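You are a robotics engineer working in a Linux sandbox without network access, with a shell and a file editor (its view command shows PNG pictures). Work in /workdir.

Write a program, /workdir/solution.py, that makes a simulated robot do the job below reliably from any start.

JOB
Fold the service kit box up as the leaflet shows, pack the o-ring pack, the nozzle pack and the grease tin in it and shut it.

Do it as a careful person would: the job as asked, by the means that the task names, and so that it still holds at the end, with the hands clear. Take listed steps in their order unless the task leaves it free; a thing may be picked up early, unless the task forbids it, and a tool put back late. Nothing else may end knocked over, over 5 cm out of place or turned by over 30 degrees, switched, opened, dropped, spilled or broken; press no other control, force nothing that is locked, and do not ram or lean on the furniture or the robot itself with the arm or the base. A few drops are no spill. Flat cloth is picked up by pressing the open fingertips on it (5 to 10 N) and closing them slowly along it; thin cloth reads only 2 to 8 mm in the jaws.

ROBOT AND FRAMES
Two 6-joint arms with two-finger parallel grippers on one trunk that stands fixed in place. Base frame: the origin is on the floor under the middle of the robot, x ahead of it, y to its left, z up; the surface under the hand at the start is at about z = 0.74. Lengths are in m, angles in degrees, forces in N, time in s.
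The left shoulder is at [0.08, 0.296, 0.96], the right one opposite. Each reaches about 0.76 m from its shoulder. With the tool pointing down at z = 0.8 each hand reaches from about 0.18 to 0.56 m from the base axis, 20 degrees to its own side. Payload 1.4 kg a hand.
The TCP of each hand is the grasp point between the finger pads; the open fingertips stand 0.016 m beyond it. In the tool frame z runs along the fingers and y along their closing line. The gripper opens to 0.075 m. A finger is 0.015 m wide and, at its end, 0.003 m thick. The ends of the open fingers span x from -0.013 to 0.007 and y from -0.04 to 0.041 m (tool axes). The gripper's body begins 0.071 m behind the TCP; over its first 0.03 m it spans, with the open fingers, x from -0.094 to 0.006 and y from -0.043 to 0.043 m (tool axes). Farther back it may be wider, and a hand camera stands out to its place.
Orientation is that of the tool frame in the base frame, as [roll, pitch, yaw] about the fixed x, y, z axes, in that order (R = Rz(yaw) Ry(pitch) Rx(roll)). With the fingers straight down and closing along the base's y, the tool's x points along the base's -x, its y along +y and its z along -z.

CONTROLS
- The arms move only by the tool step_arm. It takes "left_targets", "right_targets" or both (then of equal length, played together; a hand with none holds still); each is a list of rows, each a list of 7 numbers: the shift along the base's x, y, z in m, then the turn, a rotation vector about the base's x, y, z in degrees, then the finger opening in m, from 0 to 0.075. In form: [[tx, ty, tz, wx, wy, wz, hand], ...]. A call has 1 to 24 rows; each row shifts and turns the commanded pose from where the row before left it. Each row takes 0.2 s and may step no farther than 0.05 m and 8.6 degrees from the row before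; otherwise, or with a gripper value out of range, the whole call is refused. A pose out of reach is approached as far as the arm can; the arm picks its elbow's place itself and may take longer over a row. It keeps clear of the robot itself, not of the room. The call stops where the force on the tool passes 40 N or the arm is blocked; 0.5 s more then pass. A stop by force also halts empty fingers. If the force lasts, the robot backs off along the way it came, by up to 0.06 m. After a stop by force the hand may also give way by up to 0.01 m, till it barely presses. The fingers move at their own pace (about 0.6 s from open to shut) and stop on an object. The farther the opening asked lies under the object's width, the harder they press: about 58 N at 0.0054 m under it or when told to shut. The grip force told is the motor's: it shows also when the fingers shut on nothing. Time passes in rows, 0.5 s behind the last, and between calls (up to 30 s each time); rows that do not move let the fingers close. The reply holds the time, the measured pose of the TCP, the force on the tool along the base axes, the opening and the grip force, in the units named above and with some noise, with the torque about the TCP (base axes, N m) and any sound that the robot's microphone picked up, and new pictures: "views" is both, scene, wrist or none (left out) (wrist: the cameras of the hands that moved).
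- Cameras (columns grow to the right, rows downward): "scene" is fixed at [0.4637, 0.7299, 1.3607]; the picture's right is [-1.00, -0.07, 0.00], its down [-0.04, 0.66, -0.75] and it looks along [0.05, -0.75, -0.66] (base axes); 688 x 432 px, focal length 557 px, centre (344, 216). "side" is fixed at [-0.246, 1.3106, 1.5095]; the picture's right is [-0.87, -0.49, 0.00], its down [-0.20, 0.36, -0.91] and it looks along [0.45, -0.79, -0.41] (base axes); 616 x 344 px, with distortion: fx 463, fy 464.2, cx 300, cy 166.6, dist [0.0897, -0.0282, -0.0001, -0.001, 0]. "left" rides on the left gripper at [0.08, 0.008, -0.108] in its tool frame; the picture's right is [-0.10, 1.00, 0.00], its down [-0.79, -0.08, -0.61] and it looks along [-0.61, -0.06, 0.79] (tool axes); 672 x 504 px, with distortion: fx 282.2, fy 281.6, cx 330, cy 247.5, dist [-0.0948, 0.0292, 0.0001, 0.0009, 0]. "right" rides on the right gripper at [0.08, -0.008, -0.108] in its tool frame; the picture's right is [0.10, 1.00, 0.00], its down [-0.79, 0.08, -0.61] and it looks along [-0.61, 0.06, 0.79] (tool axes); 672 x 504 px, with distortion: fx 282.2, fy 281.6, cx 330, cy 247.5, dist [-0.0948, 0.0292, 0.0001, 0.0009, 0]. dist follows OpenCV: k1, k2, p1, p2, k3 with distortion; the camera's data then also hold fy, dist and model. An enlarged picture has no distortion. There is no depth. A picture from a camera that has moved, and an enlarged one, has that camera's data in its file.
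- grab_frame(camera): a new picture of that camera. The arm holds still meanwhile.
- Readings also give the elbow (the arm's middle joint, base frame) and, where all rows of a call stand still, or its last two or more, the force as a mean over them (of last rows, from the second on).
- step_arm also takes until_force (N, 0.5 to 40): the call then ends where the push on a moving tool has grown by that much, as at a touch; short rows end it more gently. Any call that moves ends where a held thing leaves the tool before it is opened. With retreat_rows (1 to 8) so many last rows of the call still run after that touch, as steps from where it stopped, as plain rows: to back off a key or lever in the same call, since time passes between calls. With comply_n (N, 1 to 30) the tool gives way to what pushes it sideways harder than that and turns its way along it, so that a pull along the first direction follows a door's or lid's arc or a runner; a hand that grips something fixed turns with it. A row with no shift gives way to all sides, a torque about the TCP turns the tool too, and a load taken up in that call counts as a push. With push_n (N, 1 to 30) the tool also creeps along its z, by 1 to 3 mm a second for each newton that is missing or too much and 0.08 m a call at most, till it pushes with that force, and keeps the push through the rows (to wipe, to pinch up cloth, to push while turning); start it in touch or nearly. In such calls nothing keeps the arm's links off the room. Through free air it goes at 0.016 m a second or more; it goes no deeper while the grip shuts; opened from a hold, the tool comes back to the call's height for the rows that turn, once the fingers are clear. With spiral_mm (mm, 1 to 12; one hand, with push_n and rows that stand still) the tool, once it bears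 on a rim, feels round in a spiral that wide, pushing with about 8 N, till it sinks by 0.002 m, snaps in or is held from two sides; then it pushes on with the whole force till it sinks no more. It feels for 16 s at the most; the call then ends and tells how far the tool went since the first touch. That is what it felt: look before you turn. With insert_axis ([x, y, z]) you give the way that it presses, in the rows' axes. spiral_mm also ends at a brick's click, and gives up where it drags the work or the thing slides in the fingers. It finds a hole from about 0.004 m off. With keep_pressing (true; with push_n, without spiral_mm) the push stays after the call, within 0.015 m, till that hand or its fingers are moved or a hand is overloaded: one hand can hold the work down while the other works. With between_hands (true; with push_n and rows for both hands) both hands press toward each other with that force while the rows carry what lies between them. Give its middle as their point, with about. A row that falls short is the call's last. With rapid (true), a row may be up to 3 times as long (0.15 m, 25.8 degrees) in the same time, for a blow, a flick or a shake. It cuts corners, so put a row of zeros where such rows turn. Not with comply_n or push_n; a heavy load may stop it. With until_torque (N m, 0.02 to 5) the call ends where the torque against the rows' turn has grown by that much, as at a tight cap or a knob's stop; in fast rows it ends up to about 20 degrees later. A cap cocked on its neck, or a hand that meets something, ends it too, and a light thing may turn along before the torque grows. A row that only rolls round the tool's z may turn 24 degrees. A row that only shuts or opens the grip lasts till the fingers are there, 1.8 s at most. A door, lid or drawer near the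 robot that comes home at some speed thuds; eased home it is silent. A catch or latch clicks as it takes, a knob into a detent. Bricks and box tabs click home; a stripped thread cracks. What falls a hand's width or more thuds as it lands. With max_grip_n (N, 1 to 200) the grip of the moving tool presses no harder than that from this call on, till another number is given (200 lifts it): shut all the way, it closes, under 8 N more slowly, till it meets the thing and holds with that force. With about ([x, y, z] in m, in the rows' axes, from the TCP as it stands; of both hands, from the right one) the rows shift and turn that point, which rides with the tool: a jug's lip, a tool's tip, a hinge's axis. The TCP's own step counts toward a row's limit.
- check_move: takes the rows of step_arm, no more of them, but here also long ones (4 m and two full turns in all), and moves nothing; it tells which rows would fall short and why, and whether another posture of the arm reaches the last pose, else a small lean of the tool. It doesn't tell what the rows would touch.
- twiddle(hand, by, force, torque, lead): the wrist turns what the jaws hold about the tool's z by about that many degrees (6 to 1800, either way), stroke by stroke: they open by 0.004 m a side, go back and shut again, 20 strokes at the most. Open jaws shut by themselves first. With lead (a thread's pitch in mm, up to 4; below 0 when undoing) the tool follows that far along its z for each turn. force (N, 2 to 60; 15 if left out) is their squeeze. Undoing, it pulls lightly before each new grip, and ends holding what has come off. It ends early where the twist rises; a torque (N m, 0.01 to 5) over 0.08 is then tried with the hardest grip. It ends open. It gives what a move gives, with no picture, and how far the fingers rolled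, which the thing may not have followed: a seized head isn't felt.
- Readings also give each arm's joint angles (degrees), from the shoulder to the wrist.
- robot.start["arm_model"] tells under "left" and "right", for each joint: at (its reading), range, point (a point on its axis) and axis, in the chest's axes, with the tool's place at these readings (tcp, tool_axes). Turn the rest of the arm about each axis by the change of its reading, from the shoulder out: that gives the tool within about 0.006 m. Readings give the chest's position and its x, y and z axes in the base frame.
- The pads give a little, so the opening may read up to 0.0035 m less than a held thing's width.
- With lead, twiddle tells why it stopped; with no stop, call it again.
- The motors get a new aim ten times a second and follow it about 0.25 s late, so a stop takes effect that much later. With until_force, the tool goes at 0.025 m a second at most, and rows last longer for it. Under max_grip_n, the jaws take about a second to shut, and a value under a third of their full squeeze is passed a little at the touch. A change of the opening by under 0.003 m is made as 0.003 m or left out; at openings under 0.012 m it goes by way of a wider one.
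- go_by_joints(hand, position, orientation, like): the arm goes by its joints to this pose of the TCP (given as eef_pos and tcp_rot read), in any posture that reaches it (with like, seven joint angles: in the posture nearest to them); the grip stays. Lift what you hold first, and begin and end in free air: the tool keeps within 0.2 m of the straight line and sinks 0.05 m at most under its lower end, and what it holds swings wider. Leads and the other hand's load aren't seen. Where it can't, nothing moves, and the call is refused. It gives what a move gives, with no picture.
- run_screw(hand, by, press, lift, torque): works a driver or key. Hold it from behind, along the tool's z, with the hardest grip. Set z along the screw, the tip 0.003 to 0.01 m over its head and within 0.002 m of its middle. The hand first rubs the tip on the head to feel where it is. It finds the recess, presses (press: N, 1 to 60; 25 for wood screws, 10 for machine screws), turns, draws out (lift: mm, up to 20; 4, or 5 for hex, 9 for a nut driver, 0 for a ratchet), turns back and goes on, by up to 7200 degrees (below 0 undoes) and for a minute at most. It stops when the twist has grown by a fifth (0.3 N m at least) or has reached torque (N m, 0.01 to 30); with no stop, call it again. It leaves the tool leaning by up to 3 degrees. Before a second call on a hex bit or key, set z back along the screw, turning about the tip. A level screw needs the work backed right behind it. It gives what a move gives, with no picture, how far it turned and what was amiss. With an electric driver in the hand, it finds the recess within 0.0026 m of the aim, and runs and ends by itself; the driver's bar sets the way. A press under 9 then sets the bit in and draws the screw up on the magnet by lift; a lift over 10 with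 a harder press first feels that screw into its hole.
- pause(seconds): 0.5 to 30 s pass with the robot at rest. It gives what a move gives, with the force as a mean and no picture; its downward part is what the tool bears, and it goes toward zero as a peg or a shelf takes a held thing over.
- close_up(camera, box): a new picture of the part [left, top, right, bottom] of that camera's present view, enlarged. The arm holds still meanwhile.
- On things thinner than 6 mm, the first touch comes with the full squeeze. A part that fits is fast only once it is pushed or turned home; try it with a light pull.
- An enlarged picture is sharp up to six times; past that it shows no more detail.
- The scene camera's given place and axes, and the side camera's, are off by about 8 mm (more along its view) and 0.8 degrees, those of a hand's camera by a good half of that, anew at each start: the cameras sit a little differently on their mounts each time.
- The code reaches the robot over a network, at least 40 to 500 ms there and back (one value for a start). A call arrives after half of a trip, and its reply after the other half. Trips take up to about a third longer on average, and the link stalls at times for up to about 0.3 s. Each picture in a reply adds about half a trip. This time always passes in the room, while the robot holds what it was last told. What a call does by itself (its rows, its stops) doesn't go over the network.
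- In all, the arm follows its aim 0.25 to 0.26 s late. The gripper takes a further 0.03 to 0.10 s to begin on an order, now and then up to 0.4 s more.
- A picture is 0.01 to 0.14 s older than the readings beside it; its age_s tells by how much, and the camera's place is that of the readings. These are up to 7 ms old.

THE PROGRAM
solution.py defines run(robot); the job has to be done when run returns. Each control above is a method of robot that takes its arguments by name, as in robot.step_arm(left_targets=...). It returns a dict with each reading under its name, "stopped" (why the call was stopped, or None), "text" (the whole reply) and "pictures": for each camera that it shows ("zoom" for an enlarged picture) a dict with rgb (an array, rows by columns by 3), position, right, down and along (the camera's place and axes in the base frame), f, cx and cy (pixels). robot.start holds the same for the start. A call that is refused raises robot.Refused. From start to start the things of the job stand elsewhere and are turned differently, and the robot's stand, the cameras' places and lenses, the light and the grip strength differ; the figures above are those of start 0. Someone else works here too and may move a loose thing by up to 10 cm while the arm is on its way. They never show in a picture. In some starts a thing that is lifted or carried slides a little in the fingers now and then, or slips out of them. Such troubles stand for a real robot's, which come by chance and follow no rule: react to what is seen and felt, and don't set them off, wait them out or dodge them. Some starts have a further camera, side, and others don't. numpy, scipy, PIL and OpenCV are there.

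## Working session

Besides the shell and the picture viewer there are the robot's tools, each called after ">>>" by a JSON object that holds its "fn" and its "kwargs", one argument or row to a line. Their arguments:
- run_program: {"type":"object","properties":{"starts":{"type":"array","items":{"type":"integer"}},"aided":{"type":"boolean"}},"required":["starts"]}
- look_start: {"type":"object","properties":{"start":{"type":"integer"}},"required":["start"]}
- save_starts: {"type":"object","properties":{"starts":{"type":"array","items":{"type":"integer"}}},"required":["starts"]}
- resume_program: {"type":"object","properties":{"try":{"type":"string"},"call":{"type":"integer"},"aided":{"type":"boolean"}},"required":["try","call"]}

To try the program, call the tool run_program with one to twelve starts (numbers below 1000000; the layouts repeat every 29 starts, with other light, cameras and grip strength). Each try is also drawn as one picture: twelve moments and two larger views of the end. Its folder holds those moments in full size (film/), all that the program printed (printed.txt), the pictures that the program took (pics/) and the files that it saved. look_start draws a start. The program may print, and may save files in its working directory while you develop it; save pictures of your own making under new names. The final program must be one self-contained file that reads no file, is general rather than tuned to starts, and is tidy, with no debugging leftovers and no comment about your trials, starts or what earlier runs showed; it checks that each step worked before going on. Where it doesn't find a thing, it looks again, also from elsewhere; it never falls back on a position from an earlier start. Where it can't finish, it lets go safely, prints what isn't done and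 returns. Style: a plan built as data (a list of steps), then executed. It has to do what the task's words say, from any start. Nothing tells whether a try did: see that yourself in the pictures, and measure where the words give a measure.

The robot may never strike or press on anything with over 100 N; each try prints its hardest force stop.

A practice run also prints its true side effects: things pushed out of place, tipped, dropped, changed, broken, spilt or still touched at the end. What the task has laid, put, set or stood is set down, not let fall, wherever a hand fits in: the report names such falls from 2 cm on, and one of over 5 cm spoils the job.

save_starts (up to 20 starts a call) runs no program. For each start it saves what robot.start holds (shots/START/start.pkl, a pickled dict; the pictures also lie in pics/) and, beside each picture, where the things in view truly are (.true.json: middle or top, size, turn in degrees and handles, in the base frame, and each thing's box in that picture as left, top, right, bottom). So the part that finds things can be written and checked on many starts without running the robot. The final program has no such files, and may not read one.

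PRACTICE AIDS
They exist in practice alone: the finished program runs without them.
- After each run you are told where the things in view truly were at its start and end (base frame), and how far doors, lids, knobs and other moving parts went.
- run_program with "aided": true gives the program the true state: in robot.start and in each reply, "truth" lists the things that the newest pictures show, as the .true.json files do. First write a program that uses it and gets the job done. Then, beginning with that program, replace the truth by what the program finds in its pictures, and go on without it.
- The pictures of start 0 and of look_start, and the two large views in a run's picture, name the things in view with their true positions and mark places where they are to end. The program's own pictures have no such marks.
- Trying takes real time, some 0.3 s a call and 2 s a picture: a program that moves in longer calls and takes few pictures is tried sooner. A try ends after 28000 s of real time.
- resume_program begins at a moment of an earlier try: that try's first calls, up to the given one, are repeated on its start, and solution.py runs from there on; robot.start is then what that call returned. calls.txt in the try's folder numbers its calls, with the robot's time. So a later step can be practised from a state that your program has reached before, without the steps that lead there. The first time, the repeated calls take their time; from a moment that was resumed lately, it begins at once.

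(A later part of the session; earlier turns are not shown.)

```bash
cd /workdir; cat src/kin.py src/card.py src/vision.py src/body.py
```

```text
import copy
import re
from collections import Counter, namedtuple
from contextlib import suppress
from functools import partial

import numpy as np
import cv2
from scipy.ndimage import map_coordinates
from scipy.optimize import least_squares
from scipy.spatial.transform import Rotation

HANDS = ("left", "right")
SIGN = {"left": 1, "right": -1}
OTHER = {"left": "right", "right": "left"}


def rotvec(v):
    return cv2.Rodrigues(np.asarray(v, float))[0]


def logrot(R):
    return Rotation.from_matrix(R).as_rotvec()


def rx(deg):
    return rotvec([np.radians(deg), 0, 0])


def ry(deg):
    return rotvec([0, np.radians(deg), 0])


def rz(deg):
    return rotvec([0, 0, np.radians(deg)])


def cosd(deg):
    return np.cos(np.radians(deg))


def sind(deg):
    return np.sin(np.radians(deg))


def pose(R=None, p=(0, 0, 0)):
    T = np.eye(4)
    if R is not None:
        T[:3, :3] = R
    T[:3, 3] = p
    return T


def yaw_of(T):
    return np.degrees(np.arctan2(T[1, 0], T[0, 0]))


def inv(T):
    return pose(T[:3, :3].T, -T[:3, :3].T @ T[:3, 3])


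def apply(T, p):
    return np.asarray(p, float) @ T[:3, :3].T + T[:3, 3]


def turn_about(point, axis, rad):
    R = rotvec(np.asarray(axis, float) * rad)
    return pose(R, point - R @ point)


def unit(v):
    v = np.asarray(v, float)
    return v / np.linalg.norm(v)


def difference(A, B):
    """Shift and rotation vector that lead from pose A to pose B."""
    return np.r_[B[:3, 3] - A[:3, 3], logrot(B[:3, :3] @ A[:3, :3].T)]


def shifted(T, d):
    return pose(rotvec(d[3:]) @ T[:3, :3], T[:3, 3] + d[:3])


class Chain:
    """Kinematics of one arm, from the model that the robot reports."""

    REAL = [0, 1, 3, 4, 5, 6]

    def __init__(self, start, hand):
        m = start["arm_model"][hand]
        chest = pose(np.array(start["chest axes"]).T, start["chest position"])
        self.q0 = np.radians(np.array(m["at"])[self.REAL])
        self.limits = np.radians(np.array(m["range"])[self.REAL])
        self.points = apply(chest, np.array(m["point"])[self.REAL])
        self.axes = np.array([unit(chest[:3, :3] @ m["axis"][i]) for i in self.REAL])
        tool = Rotation.from_matrix(np.array(m["tool_axes"]).T).as_matrix()
        self.tool = chest @ pose(tool, m["tcp"])

    def frames(self, q):
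        T, points, axes = np.eye(4), [], []
        for point, axis, dq in zip(self.points, self.axes, q - self.q0):
            points.append(apply(T, point))
            axes.append(T[:3, :3] @ axis)
            T = T @ turn_about(point, axis, dq)
        return T @ self.tool, np.array(points), np.array(axes)

    def fk(self, q):
        return self.frames(q)[0]

    def jacobian(self, q):
        T, points, axes = self.frames(q)
        return T, np.vstack([np.cross(axes, T[:3, 3] - points).T, axes.T])

    def ik(self, goal, q, limits=None):
        """Joint angles for a pose. At a joint's limit the tool leans rather than miss its place."""
        low, high = (self.limits if limits is None else limits).T
        weight = np.array([1, 1, 1, .03, .03, .03])
        q = np.clip(q, low, high)
        for _ in range(60):
            T, J = self.jacobian(q)
            e = difference(T, goal) * weight
            J = J * weight[:, None]
            for _ in range(2):
                dq = np.linalg.solve(J.T @ J + 1e-6 * np.eye(6), J.T @ e)
                J = J * ~((q <= low) & (dq < 0) | (q >= high) & (dq > 0))
            if np.abs(dq).max() < 2e-5:
                break
            q = np.clip(q + dq * min(1, .3 / np.abs(dq).max()), low, high)
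        return q


# ---------------------------------------------------------------- the card
# Box frame: origin on the table under the middle of the floor, x from the front wall to the
# lid, y to the left, z up. Outlines are those of the flat blank, in mm.

TABLE = 0.74
CARD = 0.003


def mirrored(points):
    return [(x, -y) for x, y in points[::-1]]


def both_halves(points):
    return points + mirrored(points)


def card_panels():
    """name: (parent, a point of the hinge, hinge axis, outline clockwise from above)."""
    panels = {
        "floor": (None, None, None, both_halves([(-69.1, 86.5), (69.1, 86.5)])),
        "front wall": ("floor", (-69.1, 0), (0, 1), both_halves([(-114.8, 87.9), (-69.1, 87.9)])),
        "wall top": ("front wall", (-114, 0), (0, 1), both_halves([(-120.9, 83.9), (-114, 83.9)])),
        "inner wall": ("wall top", (-120.9, 0), (0, 1), both_halves(
            [(-163.8, 31.3), (-166.8, 32.8), (-166.8, 63.7), (-163.8, 65.2), (-163.8, 80.9), (-120.9, 83.9)])),
        "back wall": ("floor", (69.1, 0), (0, -1), both_halves([(69.1, 86.7), (114.9, 86.7)])),
        "lid": ("back wall", (114, 0), (0, -1), both_halves([(114, 83), (243.6, 83)])),
        "tuck": ("lid", (242.6, 0), (0, -1), both_halves([(242.6, 77.9), (280.4, 65.8)])),
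    }
    for hand, s in zip(HANDS, (1, -1)):
        for name, parent, point, axis, outline in (
                ("side", "floor", (0, 86.5), (s, 0), [(-66.3, 86.5), (-66.3, 131.8), (66.3, 131.8), (66.3, 86.5)]),
                ("front ear", hand + " side", (-65.7, 110), (0, 1),
                 [(-65.7, 89.8), (-124.3, 89.8), (-124.3, 119.7), (-104.1, 129.8), (-65.7, 129.8)]),
                ("back ear", hand + " side", (65.7, 110), (0, -1),
                 [(65.7, 129.8), (98.7, 129.9), (119.1, 119.8), (119.1, 89.8), (65.7, 89.8)]),
                ("wing", "lid", (178, 82), (s, 0),
                 [(121, 82), (122.4, 89.8), (129.8, 99.9), (144.2, 110.4), (161.7, 119.4), (222.5, 119.4), (237, 82)])):
            panels[f"{hand} {name}"] = (parent, (point[0], s * point[1]), axis, outline if s > 0 else mirrored(outline))
    return panels


PANELS = card_panels()
HINGES = [name for name in PANELS if name != "floor"]
SLOT = [(-60, 29.4), (-60, 65.2), (-64.5, 65.2), (-64.5, 29.4)]


def hinge_line(name):
    _, point, axis, _ = PANELS[name]
    return np.array([point[0] / 1000, point[1] / 1000, CARD / 2]), np.array([axis[0], axis[1], 0.])


class Box:
    """Where the card lies and how far each of its creases is bent (degrees)."""

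    def __init__(self, T, angles=None):
        self.T = T
        self.angles = dict.fromkeys(HINGES, 0.) | (angles or {})

    def bent(self, angles, still="floor"):
        """The card with other angles, one panel staying where it is."""
        box = Box(self.T, self.angles | angles)
        if still != "floor":
            box.T = self.frames()[still] @ inv(box.frames()[still]) @ box.T
        return box

    def frames(self):
        """For each panel, the pose that takes points of the flat blank to the base frame."""
        F = {"floor": self.T}
        for name in HINGES:
            F[name] = F[PANELS[name][0]] @ turn_about(*hinge_line(name), np.radians(self.angles[name]))
        return F

    def at(self, x, y, z, panel="floor"):
        """A point given in mm on the flat blank, carried along by a panel."""
        return apply(self.T if panel == "floor" else self.frames()[panel], np.array([x, y, z]) / 1000)


# ---------------------------------------------------------------- seeing the card

def whiteness(rgb):
    """High on the card's faces; low on its brown cuts, on the table and on what is dark."""
    c = rgb.astype(np.float32) / 255
    return cv2.GaussianBlur(np.maximum(c.min(2) - .5 * np.maximum(c[..., 0] - c[..., 2], 0) + .06, 0), (0, 0), .6)


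class View:
    """A picture with its camera."""

    def __init__(self, picture, T=None):
        self.rgb = picture["rgb"]
        self.f = np.array([picture["f"], picture.get("fy", picture["f"])])
        self.c = np.array([picture["cx"], picture["cy"]])
        self.dist = np.array(picture.get("dist", np.zeros(5)), float)
        axes = np.array([picture["right"], picture["down"], picture["along"]]).T
        self.told = pose(Rotation.from_matrix(axes).as_matrix(), picture["position"])
        self.T = self.told if T is None else T
        self.size = np.array(self.rgb.shape[1::-1])
        self.white = whiteness(self.rgb)
        self.hidden = np.zeros(self.rgb.shape[:2], np.uint8)

    def project(self, points, T=None):
        """Pixels of points; those behind the camera land far outside the picture."""
        p = apply(inv(self.T if T is None else T), points)
        x = p[..., :2] / np.maximum(p[..., 2:], 1e-3)
        r2 = np.minimum((x ** 2).sum(-1, keepdims=True), 3)
        k1, k2, p1, p2, _ = self.dist
        skew = 2 * x[..., :1] * x[..., 1:] * [p1, p2] + (r2 + 2 * x ** 2) * [p2, p1]
        return (x * (1 + k1 * r2 + k2 * r2 ** 2) + skew) * self.f + self.c - .5

    def rays(self, pixels):
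        K = np.array([[self.f[0], 0, self.c[0] - .5], [0, self.f[1], self.c[1] - .5], [0, 0, 1]])
        x = cv2.undistortPointsIter(np.asarray(pixels, float).reshape(-1, 1, 2), K, self.dist, None, None,
                                    (cv2.TERM_CRITERIA_COUNT, 20, 0))[:, 0]
        return np.c_[x, np.ones(len(x))] @ self.T[:3, :3].T

    def on_level(self, pixels, z):
        d = self.rays(pixels)
        return self.T[:3, 3] + d * ((z - self.T[2, 3]) / np.minimum(d[:, 2:], -1e-3))

    def sample(self, image, pixels):
        p = np.asarray(pixels, np.float32)
        return map_coordinates(image, [p[..., 1], p[..., 0]], order=1, mode="nearest")

    def from_above(self, image, xs, ys, z):
        """An image of this view laid on a level grid; what is out of sight is not a number."""
        u = self.project(np.stack(np.broadcast_arrays(xs[:, None], ys[None, :], z), -1)).astype(np.float32)
        return cv2.remap(image, u[..., 0], u[..., 1], cv2.INTER_LINEAR, borderValue=np.nan)

    def shows(self, pixels, margin=2):
        inside = ((pixels >= margin) & (pixels < self.size - 1 - margin)).all(-1)
        u = np.clip(np.round(pixels), 0, self.size - 1).astype(int)
        return inside & (self.hidden[u[..., 1], u[..., 0]] == 0)


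# ---------------------------------------------------------------- the shape of the arms

def block(x, y, z):
    return np.array(np.meshgrid(x, y, z)).reshape(3, -1).T / 1000


def ball(centre, radius):
    d = np.array([v for v in block(*[(-1, 0, 1)] * 3) if v.any()])
    return centre + radius * d / np.linalg.norm(d, axis=1, keepdims=True)


FINGER_SECTIONS = [(16, -4.3, 2.2), (0, -15, 4.5), (-15, -29, 8), (-31, -48, 15), (-50, -80, 22)]


def hand_parts(opening):
    """Convex pieces of a hand in its tool frame, each as its corners."""
    parts = [block((-94, 7), (-50, 50), (-71, -101)), block((-75, -13), (-31, 31), (-101, -190)),
             block((-14, 90), (-16, 16), (-112, -128)), block((76, 108), (-24, 24), (-108, -138))]
    for s in (1, -1):
        y = s * opening * 500
        sections = [block((x, 7), (y, y + s * thick), z) for z, x, thick in FINGER_SECTIONS]
        parts += [np.vstack(pair) for pair in zip(sections, sections[1:])]
        parts.append(block((-94, 8), (y - s * 3, y + s * 23), (-50, -71)))
    return parts


def beside_hand(way, points):
    """The least distance of points from a hand that comes along its fingers to a waypoint."""
    x, y, z = apply(inv(way.T), points).T * 1000
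    levels, flares, thicks = np.array([*FINGER_SECTIONS, (-60, -94, 23)])[::-1].T
    wide = np.maximum(way.opening * 500 + np.interp(z, levels, thicks), 50 * (z < -65))
    gaps = np.max([np.interp(z, levels, flares) - x, x - np.where(z < -100, 108, 8), np.abs(y) - wide], 0)
    return gaps[z < 15].min(initial=100) / 1000


def arm_parts(arm):
    """Convex pieces of a whole arm in the base frame."""
    _, P, A = arm.chain.frames(arm.q + arm.offsets)
    P = apply(arm.base, P)
    motor = 1.5 * P[4] - .5 * P[5]
    links = [(P[1], .05, P[2], .055), (P[2], .055, P[3], .045), (P[3], .048, motor, .046), (P[4], .042, P[5], .036)]
    return [apply(arm.T, part) for part in hand_parts(arm.opening)] + [
        np.vstack([ball(a, r), ball(b, t)]) for a, r, b, t in links]


def silhouette(view, parts, margin):
    """Mask of the pixels that convex pieces cover."""
    mask = np.zeros(view.rgb.shape[:2], np.uint8)
    for part in parts:
        a, b = np.triu_indices(len(part), 1)
        if apply(inv(view.T), part)[:, 2].min() < .05:
            part = np.vstack([part[a] + t * (part[b] - part[a]) for t in np.linspace(0, 1, 9)])
        p = apply(inv(view.T), part)
        ahead = (p[:, 2] > .01) & (np.hypot(p[:, 0], p[:, 1]) < 2.5 * p[:, 2])
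        if ahead.sum() > 2:
            cv2.fillConvexPoly(mask, cv2.convexHull(view.project(part[ahead]).round().astype(np.int32)), 1)
    return cv2.dilate(mask, np.ones((2 * margin + 1,) * 2, np.uint8))
```

```bash
cd /workdir; cat src/motion.py src/find.py
```

```text
# ---------------------------------------------------------------- moving the arms

DOWN = np.diag([-1., 1., -1.])
TIP = np.array([0, 0, .016])
UP = np.array([0, 0, 1.])
OPEN = 0.075


def leaning(roll=0, pitch=0, yaw=0):
    """Tool axes: fingers down, then pointing to the left by roll and ahead by pitch."""
    return rx(roll) @ ry(-pitch) @ rz(yaw) @ DOWN


def tool_at(R, tips):
    return pose(R, tips - R @ TIP)


def read_pose(reply, hand):
    R = Rotation.from_euler("xyz", reply[hand + "_tcp_rot"], degrees=True).as_matrix()
    return pose(R, reply[hand + "_eef_pos"])


def row_for(d, opening):
    return np.r_[d[:3], np.degrees(d[3:]), np.clip(opening, 0, OPEN)].tolist()


class Trouble(Exception):
    """A step cannot go on as planned."""


class Arm:
    """One arm: its readings, their calibration, and the lead that its soft joints need."""

    FRICTION = np.radians([.43, .45, 1., 1.05, 1.1, .95])
    FRICTION_PER_LOAD = np.radians([0, .16, 0, 0, 0, 0])
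    SAG = np.radians([0, -.25, -.15, 0, 0, 0])
    STIFFNESS = np.array([80., 80, 80, 10, 10, 10])
    MOST_LEAD = np.radians(9)
    BACKLASH = np.radians([.13, .1, .04, .06, .07, .08])

    def __init__(self, start, hand):
        self.hand = hand
        self.chain = Chain(start, hand)
        self.side = np.zeros(6)
        self.push = np.zeros(3)
        self.aim = read_pose(start, hand)
        self.aim_known = False
        self.grip = start[hand + "_opening"]
        self.read(start)
        self.told_mount = inv(self.aim) @ View(start["pictures"][hand]).told
        self.mount = self.told_mount
        self.offsets = np.zeros(6)
        self.base = np.eye(4)
        self.flange = np.eye(4)
        self.shoulder = self.chain.points[0]

    def read(self, reply):
        self.q = self.chain.ik(read_pose(reply, self.hand), np.radians(reply[self.hand + "_joint angles"])[Chain.REAL])
        self.opening = reply[self.hand + "_opening"]
        self.force = np.array(reply[self.hand + "_contact_force"])

    def true_pose(self, q, side=0):
        return self.base @ self.chain.fk(q + self.offsets - side * self.BACKLASH) @ self.flange

    @property
    def T(self):
        return self.true_pose(self.q, self.side)

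    @property
    def camera(self):
        return self.T @ self.mount

    def joints_for(self, T, q, lean=25):
        """Joint readings for a true pose, which the tool may miss by this lean."""
        goal = inv(self.base) @ T @ inv(self.flange)
        margins = np.radians([4, 4, 4, np.interp(np.degrees(q[2]), (35, 60), (8, 4)), 4, 4])
        q = self.chain.ik(goal, q + self.offsets, self.chain.limits + self.offsets[:, None] + np.outer(margins, [1, -1]))
        d = difference(self.chain.fk(q), goal)
        if np.linalg.norm(d[:3]) > .003 or np.degrees(np.linalg.norm(d[3:])) > lean:
            raise Trouble(f"the {self.hand} hand does not reach {T[:3, 3].round(3)}")
        return q - self.offsets

    def reaches(self, *poses):
        try:
            for T in poses:
                self.joints_for(T, self.chain.ik(tool_at(DOWN, (.35, T[1, 3], .85)), self.chain.q0), .5)
        except Trouble:
            return False
        return True

    def stiffness(self, shift):
        """The force that the soft joints give for a shift of the tool."""
        J = self.chain.jacobian(self.q)[1][:3]
        return np.linalg.solve(J / self.STIFFNESS @ J.T, shift)

    def shoulder_load(self, q):
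        T, P, A = self.chain.frames(q)
        masses = zip((1, .9, .6, .6), ((P[1] + P[2]) / 2, (P[2] + P[3]) / 2, (P[4] + P[5]) / 2, apply(T, [-.044, 0, -.1])))
        return abs(sum(np.cross(p - P[1], [0, 0, -9.8 * m]) @ A[1] for m, p in masses))

    def lead(self, q, side):
        return side * (self.FRICTION + self.FRICTION_PER_LOAD * self.shoulder_load(q)) + self.SAG

    def aims_along(self, ways):
        """The commanded poses that make the tool follow these waypoints, and the last sides."""
        q, side, aims = self.q, self.side.copy(), []
        turned = q - side * self.BACKLASH
        for way in ways:
            q = self.joints_for(way.T, q)
            step = q - turned
            moving = np.abs(step) > np.radians(.06)
            side = np.where(step * side > 0, side, np.where(moving, np.sign(step), side))
            turned = np.where(step * side > 0, q, turned)
            extra = self.chain.jacobian(q)[1][:3].T @ way.push / self.STIFFNESS
            extra /= max(np.abs(extra).max() / self.MOST_LEAD, 1)
            side = np.where(~moving & (np.abs(extra) > np.radians(.15)), np.sign(extra), side)
            aims.append(self.chain.fk(q + side * self.BACKLASH + self.lead(q, side) + extra))
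        return aims, side

    def steps_along(self, ways, speed):
        steps = [Way(self.T, self.grip, self.push)]
        for way in ways:
            steps += steps[-1].steps_to(way, speed)
        return steps[1:]

    def rows_along(self, steps):
        """The rows of step_arm for these steps, and the sides that they leave the joints on.

        The fingers answer sooner than the arm, so they get their orders a row later.
        """
        aims, side = self.aims_along(steps)
        rows, last = [], self.aim
        for aim, opening in zip(aims + aims[-1:], [self.grip] + [way.opening for way in steps]):
            d = difference(last, aim)
            n = int(max(np.linalg.norm(d[:3]) / .048, np.degrees(np.linalg.norm(d[3:])) / 8.4)) + 1
            rows += [row_for(d / n, opening)] * n
            last = aim
        return rows, side


class Way:
    """A waypoint: true pose of the tool, finger opening, and the push that it is to give."""

    def __init__(self, T, opening=None, push=(0, 0, 0)):
        self.T, self.opening, self.push = T, opening, np.array(push, float)

    def moved(self, shift, push=(0, 0, 0)):
        return Way(pose(self.T[:3, :3], self.T[:3, 3] + shift), self.opening, push)

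    def steps_to(self, other, speed):
        """Waypoints a row apart up to the other, the fingertips going straight."""
        tip = pose(None, TIP)
        d = difference(self.T @ tip, other.T @ tip)
        turn = np.linalg.norm(d[3:])
        opening = self.opening if other.opening is None else other.opening
        n = int(max(max(np.linalg.norm(d[:3]), .1 * turn) / (speed * .2), turn / .11,
                    np.linalg.norm(other.push - self.push) / 4)) + 1
        return [Way(shifted(self.T @ tip, d * t) @ inv(tip), self.opening + t * (opening - self.opening),
                    self.push + t * (other.push - self.push)) for t in np.arange(1, n + 1) / n]


class Rig:
    """Both arms and the calls to the robot."""

    def __init__(self, robot):
        self.robot = robot
        self.reply = robot.start
        self.arms = {hand: Arm(robot.start, hand) for hand in HANDS}
        self.clicks = 0

    @property
    def troubles(self):
        return Trouble, self.robot.Refused

    def take(self, reply):
        self.reply = reply
        self.clicks += reply["text"].count("click")
        for arm in self.arms.values():
            arm.read(reply)
            if reply["stopped"] or f"{arm.hand} hand out of reach" in reply["text"]:
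                arm.aim, arm.side, arm.push, arm.aim_known = read_pose(reply, arm.hand), np.zeros(6), np.zeros(3), False

    def play(self, rows, **options):
        """Give hands their rows, equally many each. Tells how many were played till the end or a stop."""
        played = 0
        while played < min(map(len, rows.values())):
            parts = {hand + "_targets": part[played:played + 24] for hand, part in rows.items()}
            reply = self.robot.step_arm(**parts, **options)
            last = re.search(r"(?:stopped in|arm can:) row (\d+)", reply["text"])
            count = int(last.group(1)) if last else 24
            for hand, part in rows.items():
                arm = self.arms[hand]
                for row in part[played:played + count]:
                    arm.aim, arm.grip = shifted(arm.aim, np.r_[row[:3], np.radians(row[3:6])]), row[6]
            played += count
            self.take(reply)
            if any(float(short) > .005 for short in re.findall(r"short by ([\d.]+) m", reply["text"])):
                raise Trouble("a hand fell short of its way")
            if reply["stopped"]:
                break
        return played

    def move(self, paths, speed=.1, **options):
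        """Take hands through lists of waypoints, together.

        Card that slides out from between open fingers ends a call too; the move then goes on.
        """
        pressing = {hand: [Way(arm.T, arm.grip, arm.push)] for hand, arm in self.arms.items()
                    if hand not in paths and arm.push.any()}
        paths = {hand: self.arms[hand].steps_along(ways, speed) for hand, ways in paths.items()}
        while True:
            plans = {hand: self.arms[hand].rows_along(ways) for hand, ways in paths.items()}
            count = max(len(rows) for rows, _ in plans.values())
            count += count > 4
            played = self.play({hand: rows + [[0] * 6 + rows[-1][6:]] * (count - len(rows))
                                for hand, (rows, _) in plans.items()}, **options)
            stopped = self.reply["stopped"]
            if not stopped:
                for hand, (_, sides) in plans.items():
                    self.arms[hand].side, self.arms[hand].push = sides, paths[hand][-1].push
            if not stopped or "until_force" in options:
                return
            if "left the tool" not in stopped or all(self.arms[hand].grip == 0 for hand in paths):
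                raise Trouble(stopped)
            if pressing:
                self.move(pressing)
            paths = {hand: ways[min(played, len(ways)) - 1:] for hand, ways in paths.items()}

    def go(self, hand, *ways, speed=.1, **options):
        self.move({hand: ways}, speed, **options)

    def reach(self, hand, *ways, speed=.1, within=.0012):
        """Go through free air and correct what the joints' friction leaves at the end."""
        self.go(hand, *ways, speed=speed)
        for _ in range(4):
            if np.linalg.norm(apply(self.arms[hand].T, TIP) - apply(ways[-1].T, TIP)) < within:
                break
            self.go(hand, ways[-1])

    def follow(self, hand, ways, speed=.04, within=.0015, most=(6, 6, 10)):
        """Go through waypoints against a load, pushing harder where the tool falls behind. Tells the last miss."""
        arm, more = self.arms[hand], np.zeros(3)
        for way in ways:
            for _ in range(3):
                self.go(hand, Way(way.T, way.opening, way.push + more), speed=speed)
                error = apply(way.T, TIP) - apply(arm.T, TIP)
                more = np.clip(more + .7 * arm.stiffness(error), np.negative(most), most)
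                if np.linalg.norm(error) < within:
                    break
        return np.linalg.norm(error)

    def reset(self, hand, T):
        """Command a pose outright, so that the aim is known again."""
        arm = self.arms[hand]
        aim = arm.chain.fk(arm.joints_for(T, arm.q))
        reply = self.robot.go_by_joints(
            hand=hand, position=aim[:3, 3].tolist(), like=self.reply[hand + "_joint angles"],
            orientation=Rotation.from_matrix(aim[:3, :3]).as_euler("xyz", degrees=True).tolist())
        arm.aim, arm.side, arm.push, arm.aim_known = aim, np.zeros(6), np.zeros(3), True
        self.take(reply)

    def ease(self):
        """Bring the aims back to where the hands are, so that they push no more."""
        rows = {}
        for hand, arm in self.arms.items():
            rows[hand] = [row_for(difference(arm.aim, arm.chain.fk(arm.q + arm.SAG)) / 6, arm.grip)] * 6
            arm.side, arm.push = np.zeros(6), np.zeros(3)
        self.play(rows)

    def back_off(self, hand):
        """Let go of the card and draw back along the fingers."""
        arm = self.arms[hand]
        self.grip(hand, min(arm.opening + .012 * (arm.opening > .001), OPEN), max_grip_n=200)
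        self.play({hand: [row_for(np.r_[-.035 * arm.T[:3, 2] + .012 * UP, 0, 0, 0] / 4, arm.grip)] * 4})

    def grip(self, hand, opening, **options):
        self.play({hand: [row_for(np.zeros(6), opening)] * 2}, **options)
        if "force" in (self.reply["stopped"] or ""):
            raise Trouble(self.reply["stopped"])


# ---------------------------------------------------------------- looking

BOARD = block((-150, 145), (-450, 450), (780, 830))
PARK = {hand: tool_at(leaning(-16 * s, 10), np.array([.28, .24 * s, .955])) for hand, s in SIGN.items()}
TABLE_TOP = block(np.arange(340, 640, 15), np.arange(-400, 250, 15), TABLE * 1000)
CAMERAS = ("scene", *HANDS)


def ramp(x, zero, one):
    return np.clip((x - zero) / (one - zero), 0, 1)


# Colours are judged by the logarithms of red, green and blue over those of the table.

def dark_blue(r, g, b):
    return ramp(b - 1.15 * r, .55, .75)


def yellow(r, g, b):
    return ramp(g - b, .1, .45)


def red(r, g, b):
    return ramp(r - g, .15, .45)


class Thing:
    """A thing to pack: its size, its colour, its place in the box, and where it was last seen."""

    def __init__(self, name, size, colour, berth):
        self.name, self.size, self.colour, self.berth = name, np.divide(size, 1000), colour, berth
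        self.round = size[0] == size[1]
        self.T = None
        self.aside = np.zeros(3)
        self.packed = False

    def outside(self, points):
        """How far points, given in the thing's own frame, lie outside its outline."""
        if self.round:
            return np.linalg.norm(points[..., :2], axis=-1) - self.size[0] / 2
        return (np.abs(points[..., :2]) - self.size[:2] / 2).max(-1)

    def corners(self, margin=0):
        x, y, z = self.size * 1000
        return apply(self.T, block((-x / 2 - margin, x / 2 + margin), (-y / 2 - margin, y / 2 + margin), (0, z)))

    def find(self, views, centre, reach):
        """Look for the thing within reach of a point, standing at its level. Tells whether it is there."""
        tints = []
        for view in views:
            letter = int(.003 * view.f[0] / np.linalg.norm(centre - view.T[:3, 3])) * 2 + 1
            tint = cv2.morphologyEx(self.colour(*view.tints).astype(np.float32), cv2.MORPH_CLOSE, np.ones((letter, letter)))
            tints.append(np.where(view.hidden, np.nan, tint))
        yaws = np.arange(0, 1 if self.round else 180, 10)
        for cell in (.003, .001):
            n, m = int(reach / cell), int(.06 / cell)
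            grid = np.arange(-n - m, n + m + 1) * cell
            maps = np.array([np.minimum(*[view.from_above(tint, centre[0] + grid, centre[1] + grid, centre[2] + z)
                                          for z in (0, self.size[2])]) for view, tint in zip(views, tints)])
            seen = np.nansum(maps, 0) / np.maximum(np.isfinite(maps).sum(0), 1)
            around = np.stack(np.broadcast_arrays(grid[n:-n, None], grid[None, n:-n], 0), -1)
            matches = []
            for yaw in yaws:
                d = self.outside(around @ rz(yaw)) / cell
                inside = np.clip(.5 - d, 0, 1)
                ring = np.clip(.5 + .008 / cell - d, 0, 1) - inside
                matches.append(cv2.filter2D(seen, -1, inside / inside.sum() - 1.6 * ring / ring.sum())[m:-m, m:-m])
            a, i, j = np.unravel_index(np.argmax(matches), np.shape(matches))
            centre, reach, yaw = centre + np.array([i - n, j - n, 0]) * cell, .006, yaws[a]
            yaws = yaws if self.round else yaw + np.arange(-9, 10, 1.5)
        self.match = np.max(matches)
        if self.match > .42:
            self.T = pose(rz(yaw), centre)
        return self.match > .42


class Eyes:
    """The scene camera and the hands' cameras, with what their given poses are off by."""

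    def __init__(self, rig):
        self.rig = rig
        self.whole = {camera: View(rig.robot.start["pictures"][camera]) for camera in CAMERAS}
        self.corrections = dict.fromkeys(CAMERAS, np.eye(4))
        self.table = {}

    def given_pose(self, camera):
        return self.rig.arms[camera].camera if camera in HANDS else self.whole[camera].told

    def pose_of(self, camera):
        """The corrections of a hand's camera hold for its parking pose."""
        away = camera in HANDS and np.linalg.norm(difference(self.rig.arms[camera].T, PARK[camera])) > .04
        return self.given_pose(camera) if away else self.corrections[camera] @ self.given_pose(camera)

    def take(self, camera, points=None):
        """A new picture, enlarged to these points, with the robot masked."""
        if points is None:
            picture = self.rig.robot.grab_frame(camera=camera)["pictures"][camera]
        else:
            whole = self.whole[camera]
            u = np.clip(whole.project(points, self.pose_of(camera)), 0, whole.size)
            half = whole.size / 2 * np.clip((np.ptp(u, axis=0) / whole.size).max(), 1 / 6, 1)
            middle = np.clip((u.min(0) + u.max(0)) / 2, half, whole.size - half)
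            part = np.r_[middle - half, middle + half].round().astype(int).tolist()
            picture = self.rig.robot.close_up(camera=camera, box=part)["pictures"]["zoom"]
        view = View(picture)
        if camera in HANDS:
            arm = self.rig.arms[camera]
            arm.q = arm.chain.ik(view.told @ inv(arm.told_mount), arm.q)
        view.T = self.pose_of(camera)
        parts = [BOARD, *[part for arm in self.rig.arms.values() for part in arm_parts(arm)]]
        view.hidden = silhouette(view, parts, int(view.f[0] * (.025 if camera in HANDS else .012)))
        view.tints = self.tints(camera, view)
        return view

    def tints(self, camera, view):
        light = np.log(cv2.GaussianBlur(view.rgb.astype(np.float32), (0, 0), .8) + 8)
        u = view.project(TABLE_TOP)
        x, y = u[view.shows(u)].astype(int).T
        brown = light[y, x][light[y, x, 0] - light[y, x, 2] > .4]
        if len(brown) > 30 or camera not in self.table:
            self.table[camera] = np.median(brown if len(brown) else light.reshape(-1, 3), 0)
        return np.moveaxis(light - self.table[camera], -1, 0)

    def aligned(self, camera, box, slack):
        """A new picture with its camera fitted to the flat blank, or None if it shows too little of that."""
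        view = self.take(camera, None if camera in HANDS else extent(box, slack + .02))
        given, turn = view.T, .06 if camera in HANDS else .015
        for tilt in ((0, 0), (1, 0), (-1, 0), (0, 1), (0, -1)):
            view.T = shifted(given, turn * np.r_[0, 0, 0, tilt, 0])
            if slack > .02:
                view.T = box.T @ inv(search_card([view], box, slack, 12).T) @ view.T
            fit_card([view], box, np.zeros(6), {}, [[.015] * 3 + [turn] * 3], [.016, .012, .008, .005, .003, .002, .0012])
            hits = agreement([view], box)
            if share(hits) > .75 and hits.sum() > 70:
                return view

    def register(self, box):
        """Make all cameras agree on the flat blank, the hands being parked."""
        for camera in CAMERAS:
            view = self.aligned(camera, box, .05)
            if view:
                self.corrections[camera] = view.T @ inv(self.given_pose(camera))


def outline_points(box):
    frames = np.array([*map(box.frames().get, PANELS)])[EDGE_PANEL]
    return np.einsum("nij,nj->ni", frames[:, :3, :3], EDGE_POINT) + frames[:, :3, 3]


def extent(box, margin):
    """Points that bound the card, with a margin round it."""
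    return (outline_points(box)[:, None] + block((-1000, 1000), (-1000, 1000), (0, 1000)) * margin).reshape(-1, 3)


def follow_card(views, box, before, creases):
    """The card as the views show it, with the edge points that they bear out.

    box is what is expected, before the angles that were last seen, and creases the ranges of
    those that were worked on since, from the floor outward.
    """
    place, cameras = [.01, .01, 0, 0, 0, .05], [[.0006] * 3 + [.002] * 3] * len(views)
    starts = [view.T for view in views]
    steady, loose = ~edges_carried_by(creases), dict.fromkeys(HINGES, 3)

    def fit(box, bends, radii, among=True):
        for view, T in zip(views, starts):
            view.T = T
        box = fit_card(views, box, place, bends, cameras, radii, among)
        box.hits = agreement(views, box, among)
        return box

    def scanned(box, branch, alone):
        for k, crease in enumerate(branch):
            later = branch[k + 1:] if alone and crease != "wall top" else []
            low, high = creases[crease]
            box = scan_crease(views, box, crease, np.arange(low, high + 1, 3), ~edges_carried_by(later))
        return box

    def best(boxes):
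        """The first is what is expected; another has to be clearly better."""
        return max(boxes, key=lambda box: 2 * box.hits.sum() - len(box.hits) + 30 * (box is boxes[0]))

    def refined(box):
        return fit(box, loose | dict.fromkeys(creases, 8), [.004, .003, .002, .0015])

    def shapes(box, branch):
        """The card as it is expected, as it was, and as it may have sprung back."""
        return box, box.bent({name: before[name] for name in branch}), box.bent({name: .62 * box.angles[name] for name in branch})

    def unfolded(box):
        for root in dict.fromkeys(carried_by(crease)[-1] for crease in creases):
            branch = [crease for crease in creases if root in carried_by(crease)]
            box = best([box, *[refined(scanned(shape, branch, k < 2)) for k, shape in enumerate(shapes(box, branch))]])
        return refined(box)

    found = []
    for reach, turn in ((0, 0), (.03, 8), (.06, 16), (.14, 40), (.22, 100)):
        for shape in shapes(box, creases)[:3 if reach and creases else 1]:
            placed = fit(search_card(views, shape, reach, turn, steady) if reach else shape, loose, [.008, .005, .003, .002], steady)
            if share(placed.hits) > .3 or not found:
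                found.append(unfolded(refined(placed.bent({crease: shape.angles[crease] for crease in creases}))))
            if share(best(found).hits) > .7:
                return best(found)
    return max(found, key=lambda box: 3 * box.hits.sum() - len(box.hits))
```

```bash
cd /workdir; cat src/track.py
```

```text
# ---------------------------------------------------------------- fitting the card to pictures

def card_edges(spacing=3.):
    """Points along the panels' edges: panel, panel beyond its crease (or -1), crease, place on
    the flat blank, direction and outward normal."""
    names = list(PANELS)
    outlines = [(name, PANELS[name][3]) for name in HINGES] + [("floor", SLOT), ("floor", mirrored(SLOT))]
    found = []
    for name, outline in outlines:
        creases = [other for other in HINGES if other == name or PANELS[other][0] == name]
        for a, b in zip(np.array(outline, float), np.roll(outline, -1, 0)):
            length = np.linalg.norm(b - a)
            along = (b - a) / length
            on = [c for c in creases if abs(along @ PANELS[c][2]) > .99 and
                  abs((a - PANELS[c][1]) @ [along[1], -along[0]]) < 1.6]
            beyond = names.index(PANELS[name][0] if on[0] == name else on[0]) if on else -1
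            for s in np.linspace(1.5, length - 1.5, int(length / spacing) + 1) if length > 5 else ():
                found.append((names.index(name), beyond, HINGES.index(on[0]) if on else 0,
                              *(a + s * along) / 1000, *along, -along[1], along[0]))
    found = np.array(found)
    return *found[:, :3].T.astype(int), *[np.c_[found[:, k:k + 2], np.zeros(len(found))] for k in (3, 5, 7)]


def carried_by(name):
    return [] if name == "floor" else [name] + carried_by(PANELS[name][0])


def half_planes(outline):
    hull = cv2.convexHull(np.float32(outline) / 1000, clockwise=False)[:, 0].astype(float)
    d = np.roll(hull, -1, 0) - hull
    normals = np.c_[d[:, 1], -d[:, 0]] / np.linalg.norm(d, axis=1, keepdims=True)
    return normals, (normals * hull).sum(1)


EDGE_PANEL, EDGE_BEYOND, EDGE_CREASE, EDGE_POINT, EDGE_ALONG, EDGE_OUT = card_edges()
CARRIED = np.array([[hinge in carried_by(name) for hinge in HINGES] for name in PANELS])
HULLS = [half_planes(PANELS[name][3]) for name in PANELS]


def in_line(frames, eye, points, own):
    """Which points have a panel other than their own before them, and which behind them."""
    before, behind = np.zeros((2, len(points)), bool)
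    distance = np.linalg.norm(points - eye, axis=1)
    for k, (F, (normals, bounds)) in enumerate(zip(frames, HULLS)):
        e, p = apply(inv(F), eye), apply(inv(F), points)
        for level in (0, CARD):
            t = (level - e[2]) / np.where(np.abs(p[:, 2] - e[2]) < 1e-9, 1e-9, p[:, 2] - e[2])
            hit = (t > 0) & (own != k) & ((e[:2] + t[:, None] * (p[:, :2] - e[:2])) @ normals.T < bounds + .0003).all(1)
            before |= hit & ((1 - t) * distance > .002)
            behind |= hit & ((t - 1) * distance > .005)
    return before, behind


def visible_edges(view, box, among=True):
    """Edge points where the camera sees white card end: index, place, pixel, outward normal there.

    These are cut edges whose dark face shows, and cuts and folds that stand against the room,
    but not the shaded feet of the walls.
    """
    frames = np.array([F for F in map(box.frames().get, PANELS)])
    eye = view.T[:3, 3]
    inner = np.array([apply(inv(F), eye)[2] > CARD / 2 for F in frames])
    folded = np.array([box.angles[name] > 40 for name in HINGES])
    k = np.flatnonzero(among & ((EDGE_BEYOND < 0) | folded[EDGE_CREASE] & ~inner[EDGE_PANEL] & inner[EDGE_BEYOND]))
    panel = EDGE_PANEL[k]
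    P, along, out = (np.einsum("nij,nj->ni", frames[panel, :3, :3], v) for v in (
        EDGE_POINT[k] + np.outer(inner[panel], [0, 0, CARD]), EDGE_ALONG[k], EDGE_OUT[k]))
    P += frames[panel, :3, 3]
    u = view.project(P)
    t = view.project(P + 1e-4 * along) - u
    n = np.c_[-t[:, 1], t[:, 0]] / (np.linalg.norm(t, axis=1, keepdims=True) + 1e-12)
    across = ((view.project(P + 1e-4 * out) - u) * n).sum(1)
    n *= np.sign(across)[:, None]
    depth = np.maximum((P - eye) @ view.T[:3, 2], 1e-3)
    slant = np.abs(across) * 1e4 * depth / view.f[0]
    dark = (EDGE_BEYOND[k] < 0) & (((eye - P) * out).sum(1) * CARD * view.f[0] / depth ** 2 > .8)
    before, behind = in_line(frames, eye, P, panel)
    shaded = (EDGE_BEYOND[k] == 0) & (frames[panel, 2, 2] < .6)
    good = view.shows(u) & (depth > .03) & (slant > .12) & ~before & ~shaded & (dark | ~behind)
    return k[good], P[good], u[good], n[good]


def find_edges(view, u, n, radius):
    """Where white card ends along each normal: offset in pixels and strength."""
    s = np.arange(-radius - 1, radius + 1.01, .5)
    line = u[:, None] + n[:, None] * s[None, :, None]
    white = view.sample(view.white, line)
    fall = (white[:, :-2] - white[:, 2:]) / (white[:, :-2] + .25) * view.shows(line[:, 1:-1], 0)
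    s = s[1:-1]
    j = np.clip((np.minimum(fall, .2 + .2 * fall) * np.exp(-(s / radius) ** 2)).argmax(1), 1, len(s) - 2)
    rows = np.arange(len(j))
    drop = white[:, :-2] - white[:, 2:]
    for _ in range(2):
        j = np.clip(j + np.sign(drop[rows, j + 1] - drop[rows, j - 1]).astype(int) *
                    (np.maximum(drop[rows, j + 1], drop[rows, j - 1]) > drop[rows, j]), 1, len(s) - 2)
    a, b, c = drop[rows, j - 1], drop[rows, j], drop[rows, j + 1]
    return s[j] + .25 * np.clip((a - c) / np.minimum(a - 2 * b + c, -1e-6), -2, 2), fall[rows, j]


def twisted(T, d, centre):
    R = rotvec(d[3:])
    return pose(R, centre + d[:3] - R @ centre) @ T


def fit_card(views, box, place, bends, cameras, radii, among=True):
    """Fit the card, and the cameras, to the edges in the views.

    place, bends and cameras are the spreads of the box's pose, of its creases and of each
    camera's pose; radii are the search widths of the rounds, in metres.
    """
    centre = box.T[:3, 3].copy()
    spread = np.r_[place, np.radians([bends.get(name, 0) for name in HINGES]), np.ravel(cameras)] + 1e-7
    x = np.zeros(len(spread))
    first, starts = box, [view.T for view in views]
    for radius in radii:
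        found = []
        for view in views:
            k, P, u, n = visible_edges(view, box, among)
            reach = float(np.clip(radius * view.f[0] / np.linalg.norm(centre - view.T[:3, 3]), 1.5, 45))
            offset, strength = find_edges(view, u, n, reach)
            local = np.einsum("nij,nj->ni", np.array([inv(F) for F in map(box.frames().get, PANELS)])[EDGE_PANEL[k]],
                              np.c_[P, np.ones(len(P))])
            good = strength > .06
            found.append((EDGE_PANEL[k][good], local[good], (u + n * offset[:, None])[good], n[good], reach))
        for _ in range(3):
            frames = box.frames()
            stack = np.array([frames[name] for name in PANELS])
            pivots = np.array([apply(frames[name], hinge_line(name)[0]) for name in HINGES])
            axes = np.array([frames[name][:3, :3] @ hinge_line(name)[1] for name in HINGES])
            H, g = np.diag(spread ** -2.), x / spread ** 2
            for i, (view, (panel, local, target, n, reach)) in enumerate(zip(views, found)):
                P = np.einsum("nij,nj->ni", stack[panel], local)[:, :3]
                u = view.project(P)
                r = ((u - target) * n).sum(1)
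                G = np.stack([((view.project(P + e) - u) * n).sum(1) / 1e-5 for e in np.eye(3) * 1e-5], 1)
                J = np.zeros((len(P), len(x)))
                J[:, :6] = np.c_[G, np.cross(P - centre, G)]
                J[:, 6:20] = np.einsum("nhi,ni->nh", np.cross(axes, P[:, None] - pivots), G) * CARRIED[panel]
                J[:, 20 + 6 * i:26 + 6 * i] = -J[:, :6]
                scale = max(.5, reach / 4)
                w = 1 / (1 + (r / scale) ** 2) ** 2 / (2.5 * scale) ** 2
                H += J.T @ (J * w[:, None])
                g += J.T @ (w * r)
            x -= np.linalg.solve(H, g)
            box = Box(twisted(first.T, x[:6], centre),
                      {name: first.angles[name] + np.degrees(x[6 + j]) for j, name in enumerate(HINGES)})
            for i, view in enumerate(views):
                view.T = twisted(starts[i], x[20 + 6 * i:26 + 6 * i], centre)
    box.spread = np.sqrt(np.diag(np.linalg.inv(H)))
    return box


def agreement(views, box, among=True, within=.0015):
    """For each edge point in sight, whether the picture has an edge there."""
    found = []
    for view in views:
        _, _, u, n = visible_edges(view, box, among)
        reach = max(within * view.f[0] / np.linalg.norm(box.T[:3, 3] - view.T[:3, 3]), 1)
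        offset, strength = find_edges(view, u, n, 1.5 * reach)
        found.append((strength > .06) & (np.abs(offset) < reach))
    return np.concatenate(found)


def share(hits):
    return hits.sum() / (len(hits) + 4)


def edges_carried_by(creases):
    """Which edge points move with any of these creases."""
    return CARRIED[:, [HINGES.index(name) for name in creases]].any(1)[EDGE_PANEL]


def scan_crease(views, box, crease, angles, among=True):
    """The card with a crease at that of the angles which the pictures bear out best."""
    among = edges_carried_by([crease]) & among

    def score(angle):
        hits = agreement(views, box.bent({crease: angle}), among, .0025)
        return 2 * hits.sum() - len(hits) - .05 * abs(angle - box.angles[crease])

    return box.bent({crease: max(angles, key=score)})


def search_card(views, box, reach, turn, among=True, cell=.004):
    """The card, shifted by up to reach and turned by up to turn to where its outline stands out best."""
    n, m = int(reach / cell), int(.32 / cell)
    turns = np.arange(-turn, turn + .1, 2)
    grid = np.arange(-n - m, n + m + 1) * cell
    centre = box.T[:3, 3]
    total = np.zeros((len(turns), 2 * n + 1, 2 * n + 1), np.float32)
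    for view in views:
        whole = copy.copy(view)
        whole.shows = lambda pixels: np.ones(len(pixels), bool)
        _, P, u, normal = (v[::4] for v in visible_edges(whole, box, among))
        light = np.where(view.hidden, np.nan, np.log(view.white + .1)).astype(np.float32)
        step = normal * .005 * view.f[0] / np.linalg.norm(P - view.T[:3, 3], axis=1, keepdims=True)
        levels = np.round((P[:, 2] - TABLE - CARD) / .015) * .015 + TABLE + CARD
        for z in np.unique(levels):
            image = view.from_above(light, centre[0] + grid, centre[1] + grid, z)
            here = (levels == z) & (np.abs(u - view.c) < 1.6 * view.f).all(1)
            if here.any():
                pairs = np.stack([view.on_level(u[here] + s * step[here], z) - centre for s in (-1, 1)], 1)
                for sheet, angle in zip(total, turns):
                    for (i, j), (k, l) in np.clip(np.round((pairs @ rz(angle).T)[..., :2] / cell).astype(int) + m, 0, 2 * m):
                        fall = image[i:i + 2 * n + 1, j:j + 2 * n + 1] - image[k:k + 2 * n + 1, l:l + 2 * n + 1]
                        sheet += np.where(np.isnan(fall), 0, np.clip(fall, -.4, .4) - .1)
    a, i, j = np.unravel_index(total.argmax(), total.shape)
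    return Box(twisted(box.T, np.array([(i - n) * cell, (j - n) * cell, 0, 0, 0, np.radians(turns[a])]), centre), box.angles)


# ---------------------------------------------------------------- calibration

TIP_MARK = np.array([.0065, .0012, .012])


def tip_marks(opening):
    return np.array([TIP_MARK * [1, s, 1] + [0, s * opening / 2, 0] for s in (1, -1)])


def fingertips_in(view, mount, opening):
    """Pixels of the two fingertips in an enlarged picture of the hand's own camera."""
    red = cv2.GaussianBlur(view.rgb[..., 0].astype(np.float32), (0, 0), 1)
    rows, columns = np.indices(red.shape)
    found = []
    for mark in tip_marks(opening):
        u = view.project(mark, mount)
        mm = view.f[0] * .001 / np.linalg.norm(mark - mount[:3, 3])
        near = np.hypot(columns - u[0], rows - u[1]) < 18 * mm
        dark = np.percentile(red[near], 4)
        light = np.percentile(red[near & (red > dark + 40)], 25) if (red[near] > dark + 40).any() else dark
        count, labels, stats, _ = cv2.connectedComponentsWithStats((near & (red < (dark + light) / 2)).astype(np.uint8))
        if count < 2:
            return None
        y, x = np.nonzero(labels == 1 + stats[1:, cv2.CC_STAT_AREA].argmax())
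        end = y < y.min() + 2.5 * mm
        if np.ptp(x[end]) > 7 * mm or np.hypot(x[end].mean() - u[0], y.min() - u[1]) > 15 * mm:
            return None
        found.append([x[end].mean(), y[end].mean()])
    return np.array(found)


def calibrate(arms, looks, tips, places):
    """Fit each arm's joint offsets, base and camera mount to its views of the blank.

    looks: per hand, (joints, sides, number of the blank's place, camera pose in the box frame);
    tips: per hand, (view, opening, pixels). Gives the blank's places and the misfit of each look.
    """
    spread = np.r_[np.radians([1.5] * 6), [.006] * 3, np.radians([.8] * 3), [.004] * 3, np.radians([.4] * 3),
                   [.001] * 3, np.radians([.2] * 3)]
    shoulder = {hand: arm.chain.points[1] for hand, arm in arms.items()}
    first = 3 * len(places)

    def misfits(x):
        moved = [twisted(T, np.array([dx, dy, 0, 0, 0, turn]) * .05, T[:3, 3])
                 for T, (dx, dy, turn) in zip(places, x[:first].reshape(-1, 3) * [1, 1, 4])]
        seen, pixels = [], []
        for (hand, arm), p in zip(arms.items(), x[first:].reshape(len(arms), -1) * spread):
            arm.offsets = p[:6]
            arm.base = twisted(np.eye(4), p[6:12], shoulder[hand])
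            arm.mount = arm.told_mount @ shifted(np.eye(4), p[12:18])
            arm.flange = shifted(np.eye(4), p[18:])
            for q, side, place, camera in looks[hand]:
                d = difference(arm.true_pose(q, side), moved[place] @ camera @ inv(arm.mount))
                seen.append(d / np.repeat([.0005, .002], 3) / max(np.linalg.norm(camera[:3, 3]) / .25, 1) ** 2)
            for view, opening, found in tips[hand]:
                pixels.append((view.project(tip_marks(opening), arm.mount) - found).ravel() / (view.f[0] * .001))
        return moved, np.array(seen), np.ravel(pixels)

    def residuals(x, soft):
        _, seen, pixels = misfits(x)
        return np.r_[(seen / (1 + (seen / soft) ** 2) ** .25).ravel(), pixels, x]

    x = np.zeros(first + len(arms) * len(spread))
    for soft in (30, 3):
        x = least_squares(residuals, x, x_scale="jac", max_nfev=6, args=(soft,)).x
    moved, seen, _ = misfits(x)
    return moved, np.linalg.norm(seen[:, :3], axis=1) * .0005
```

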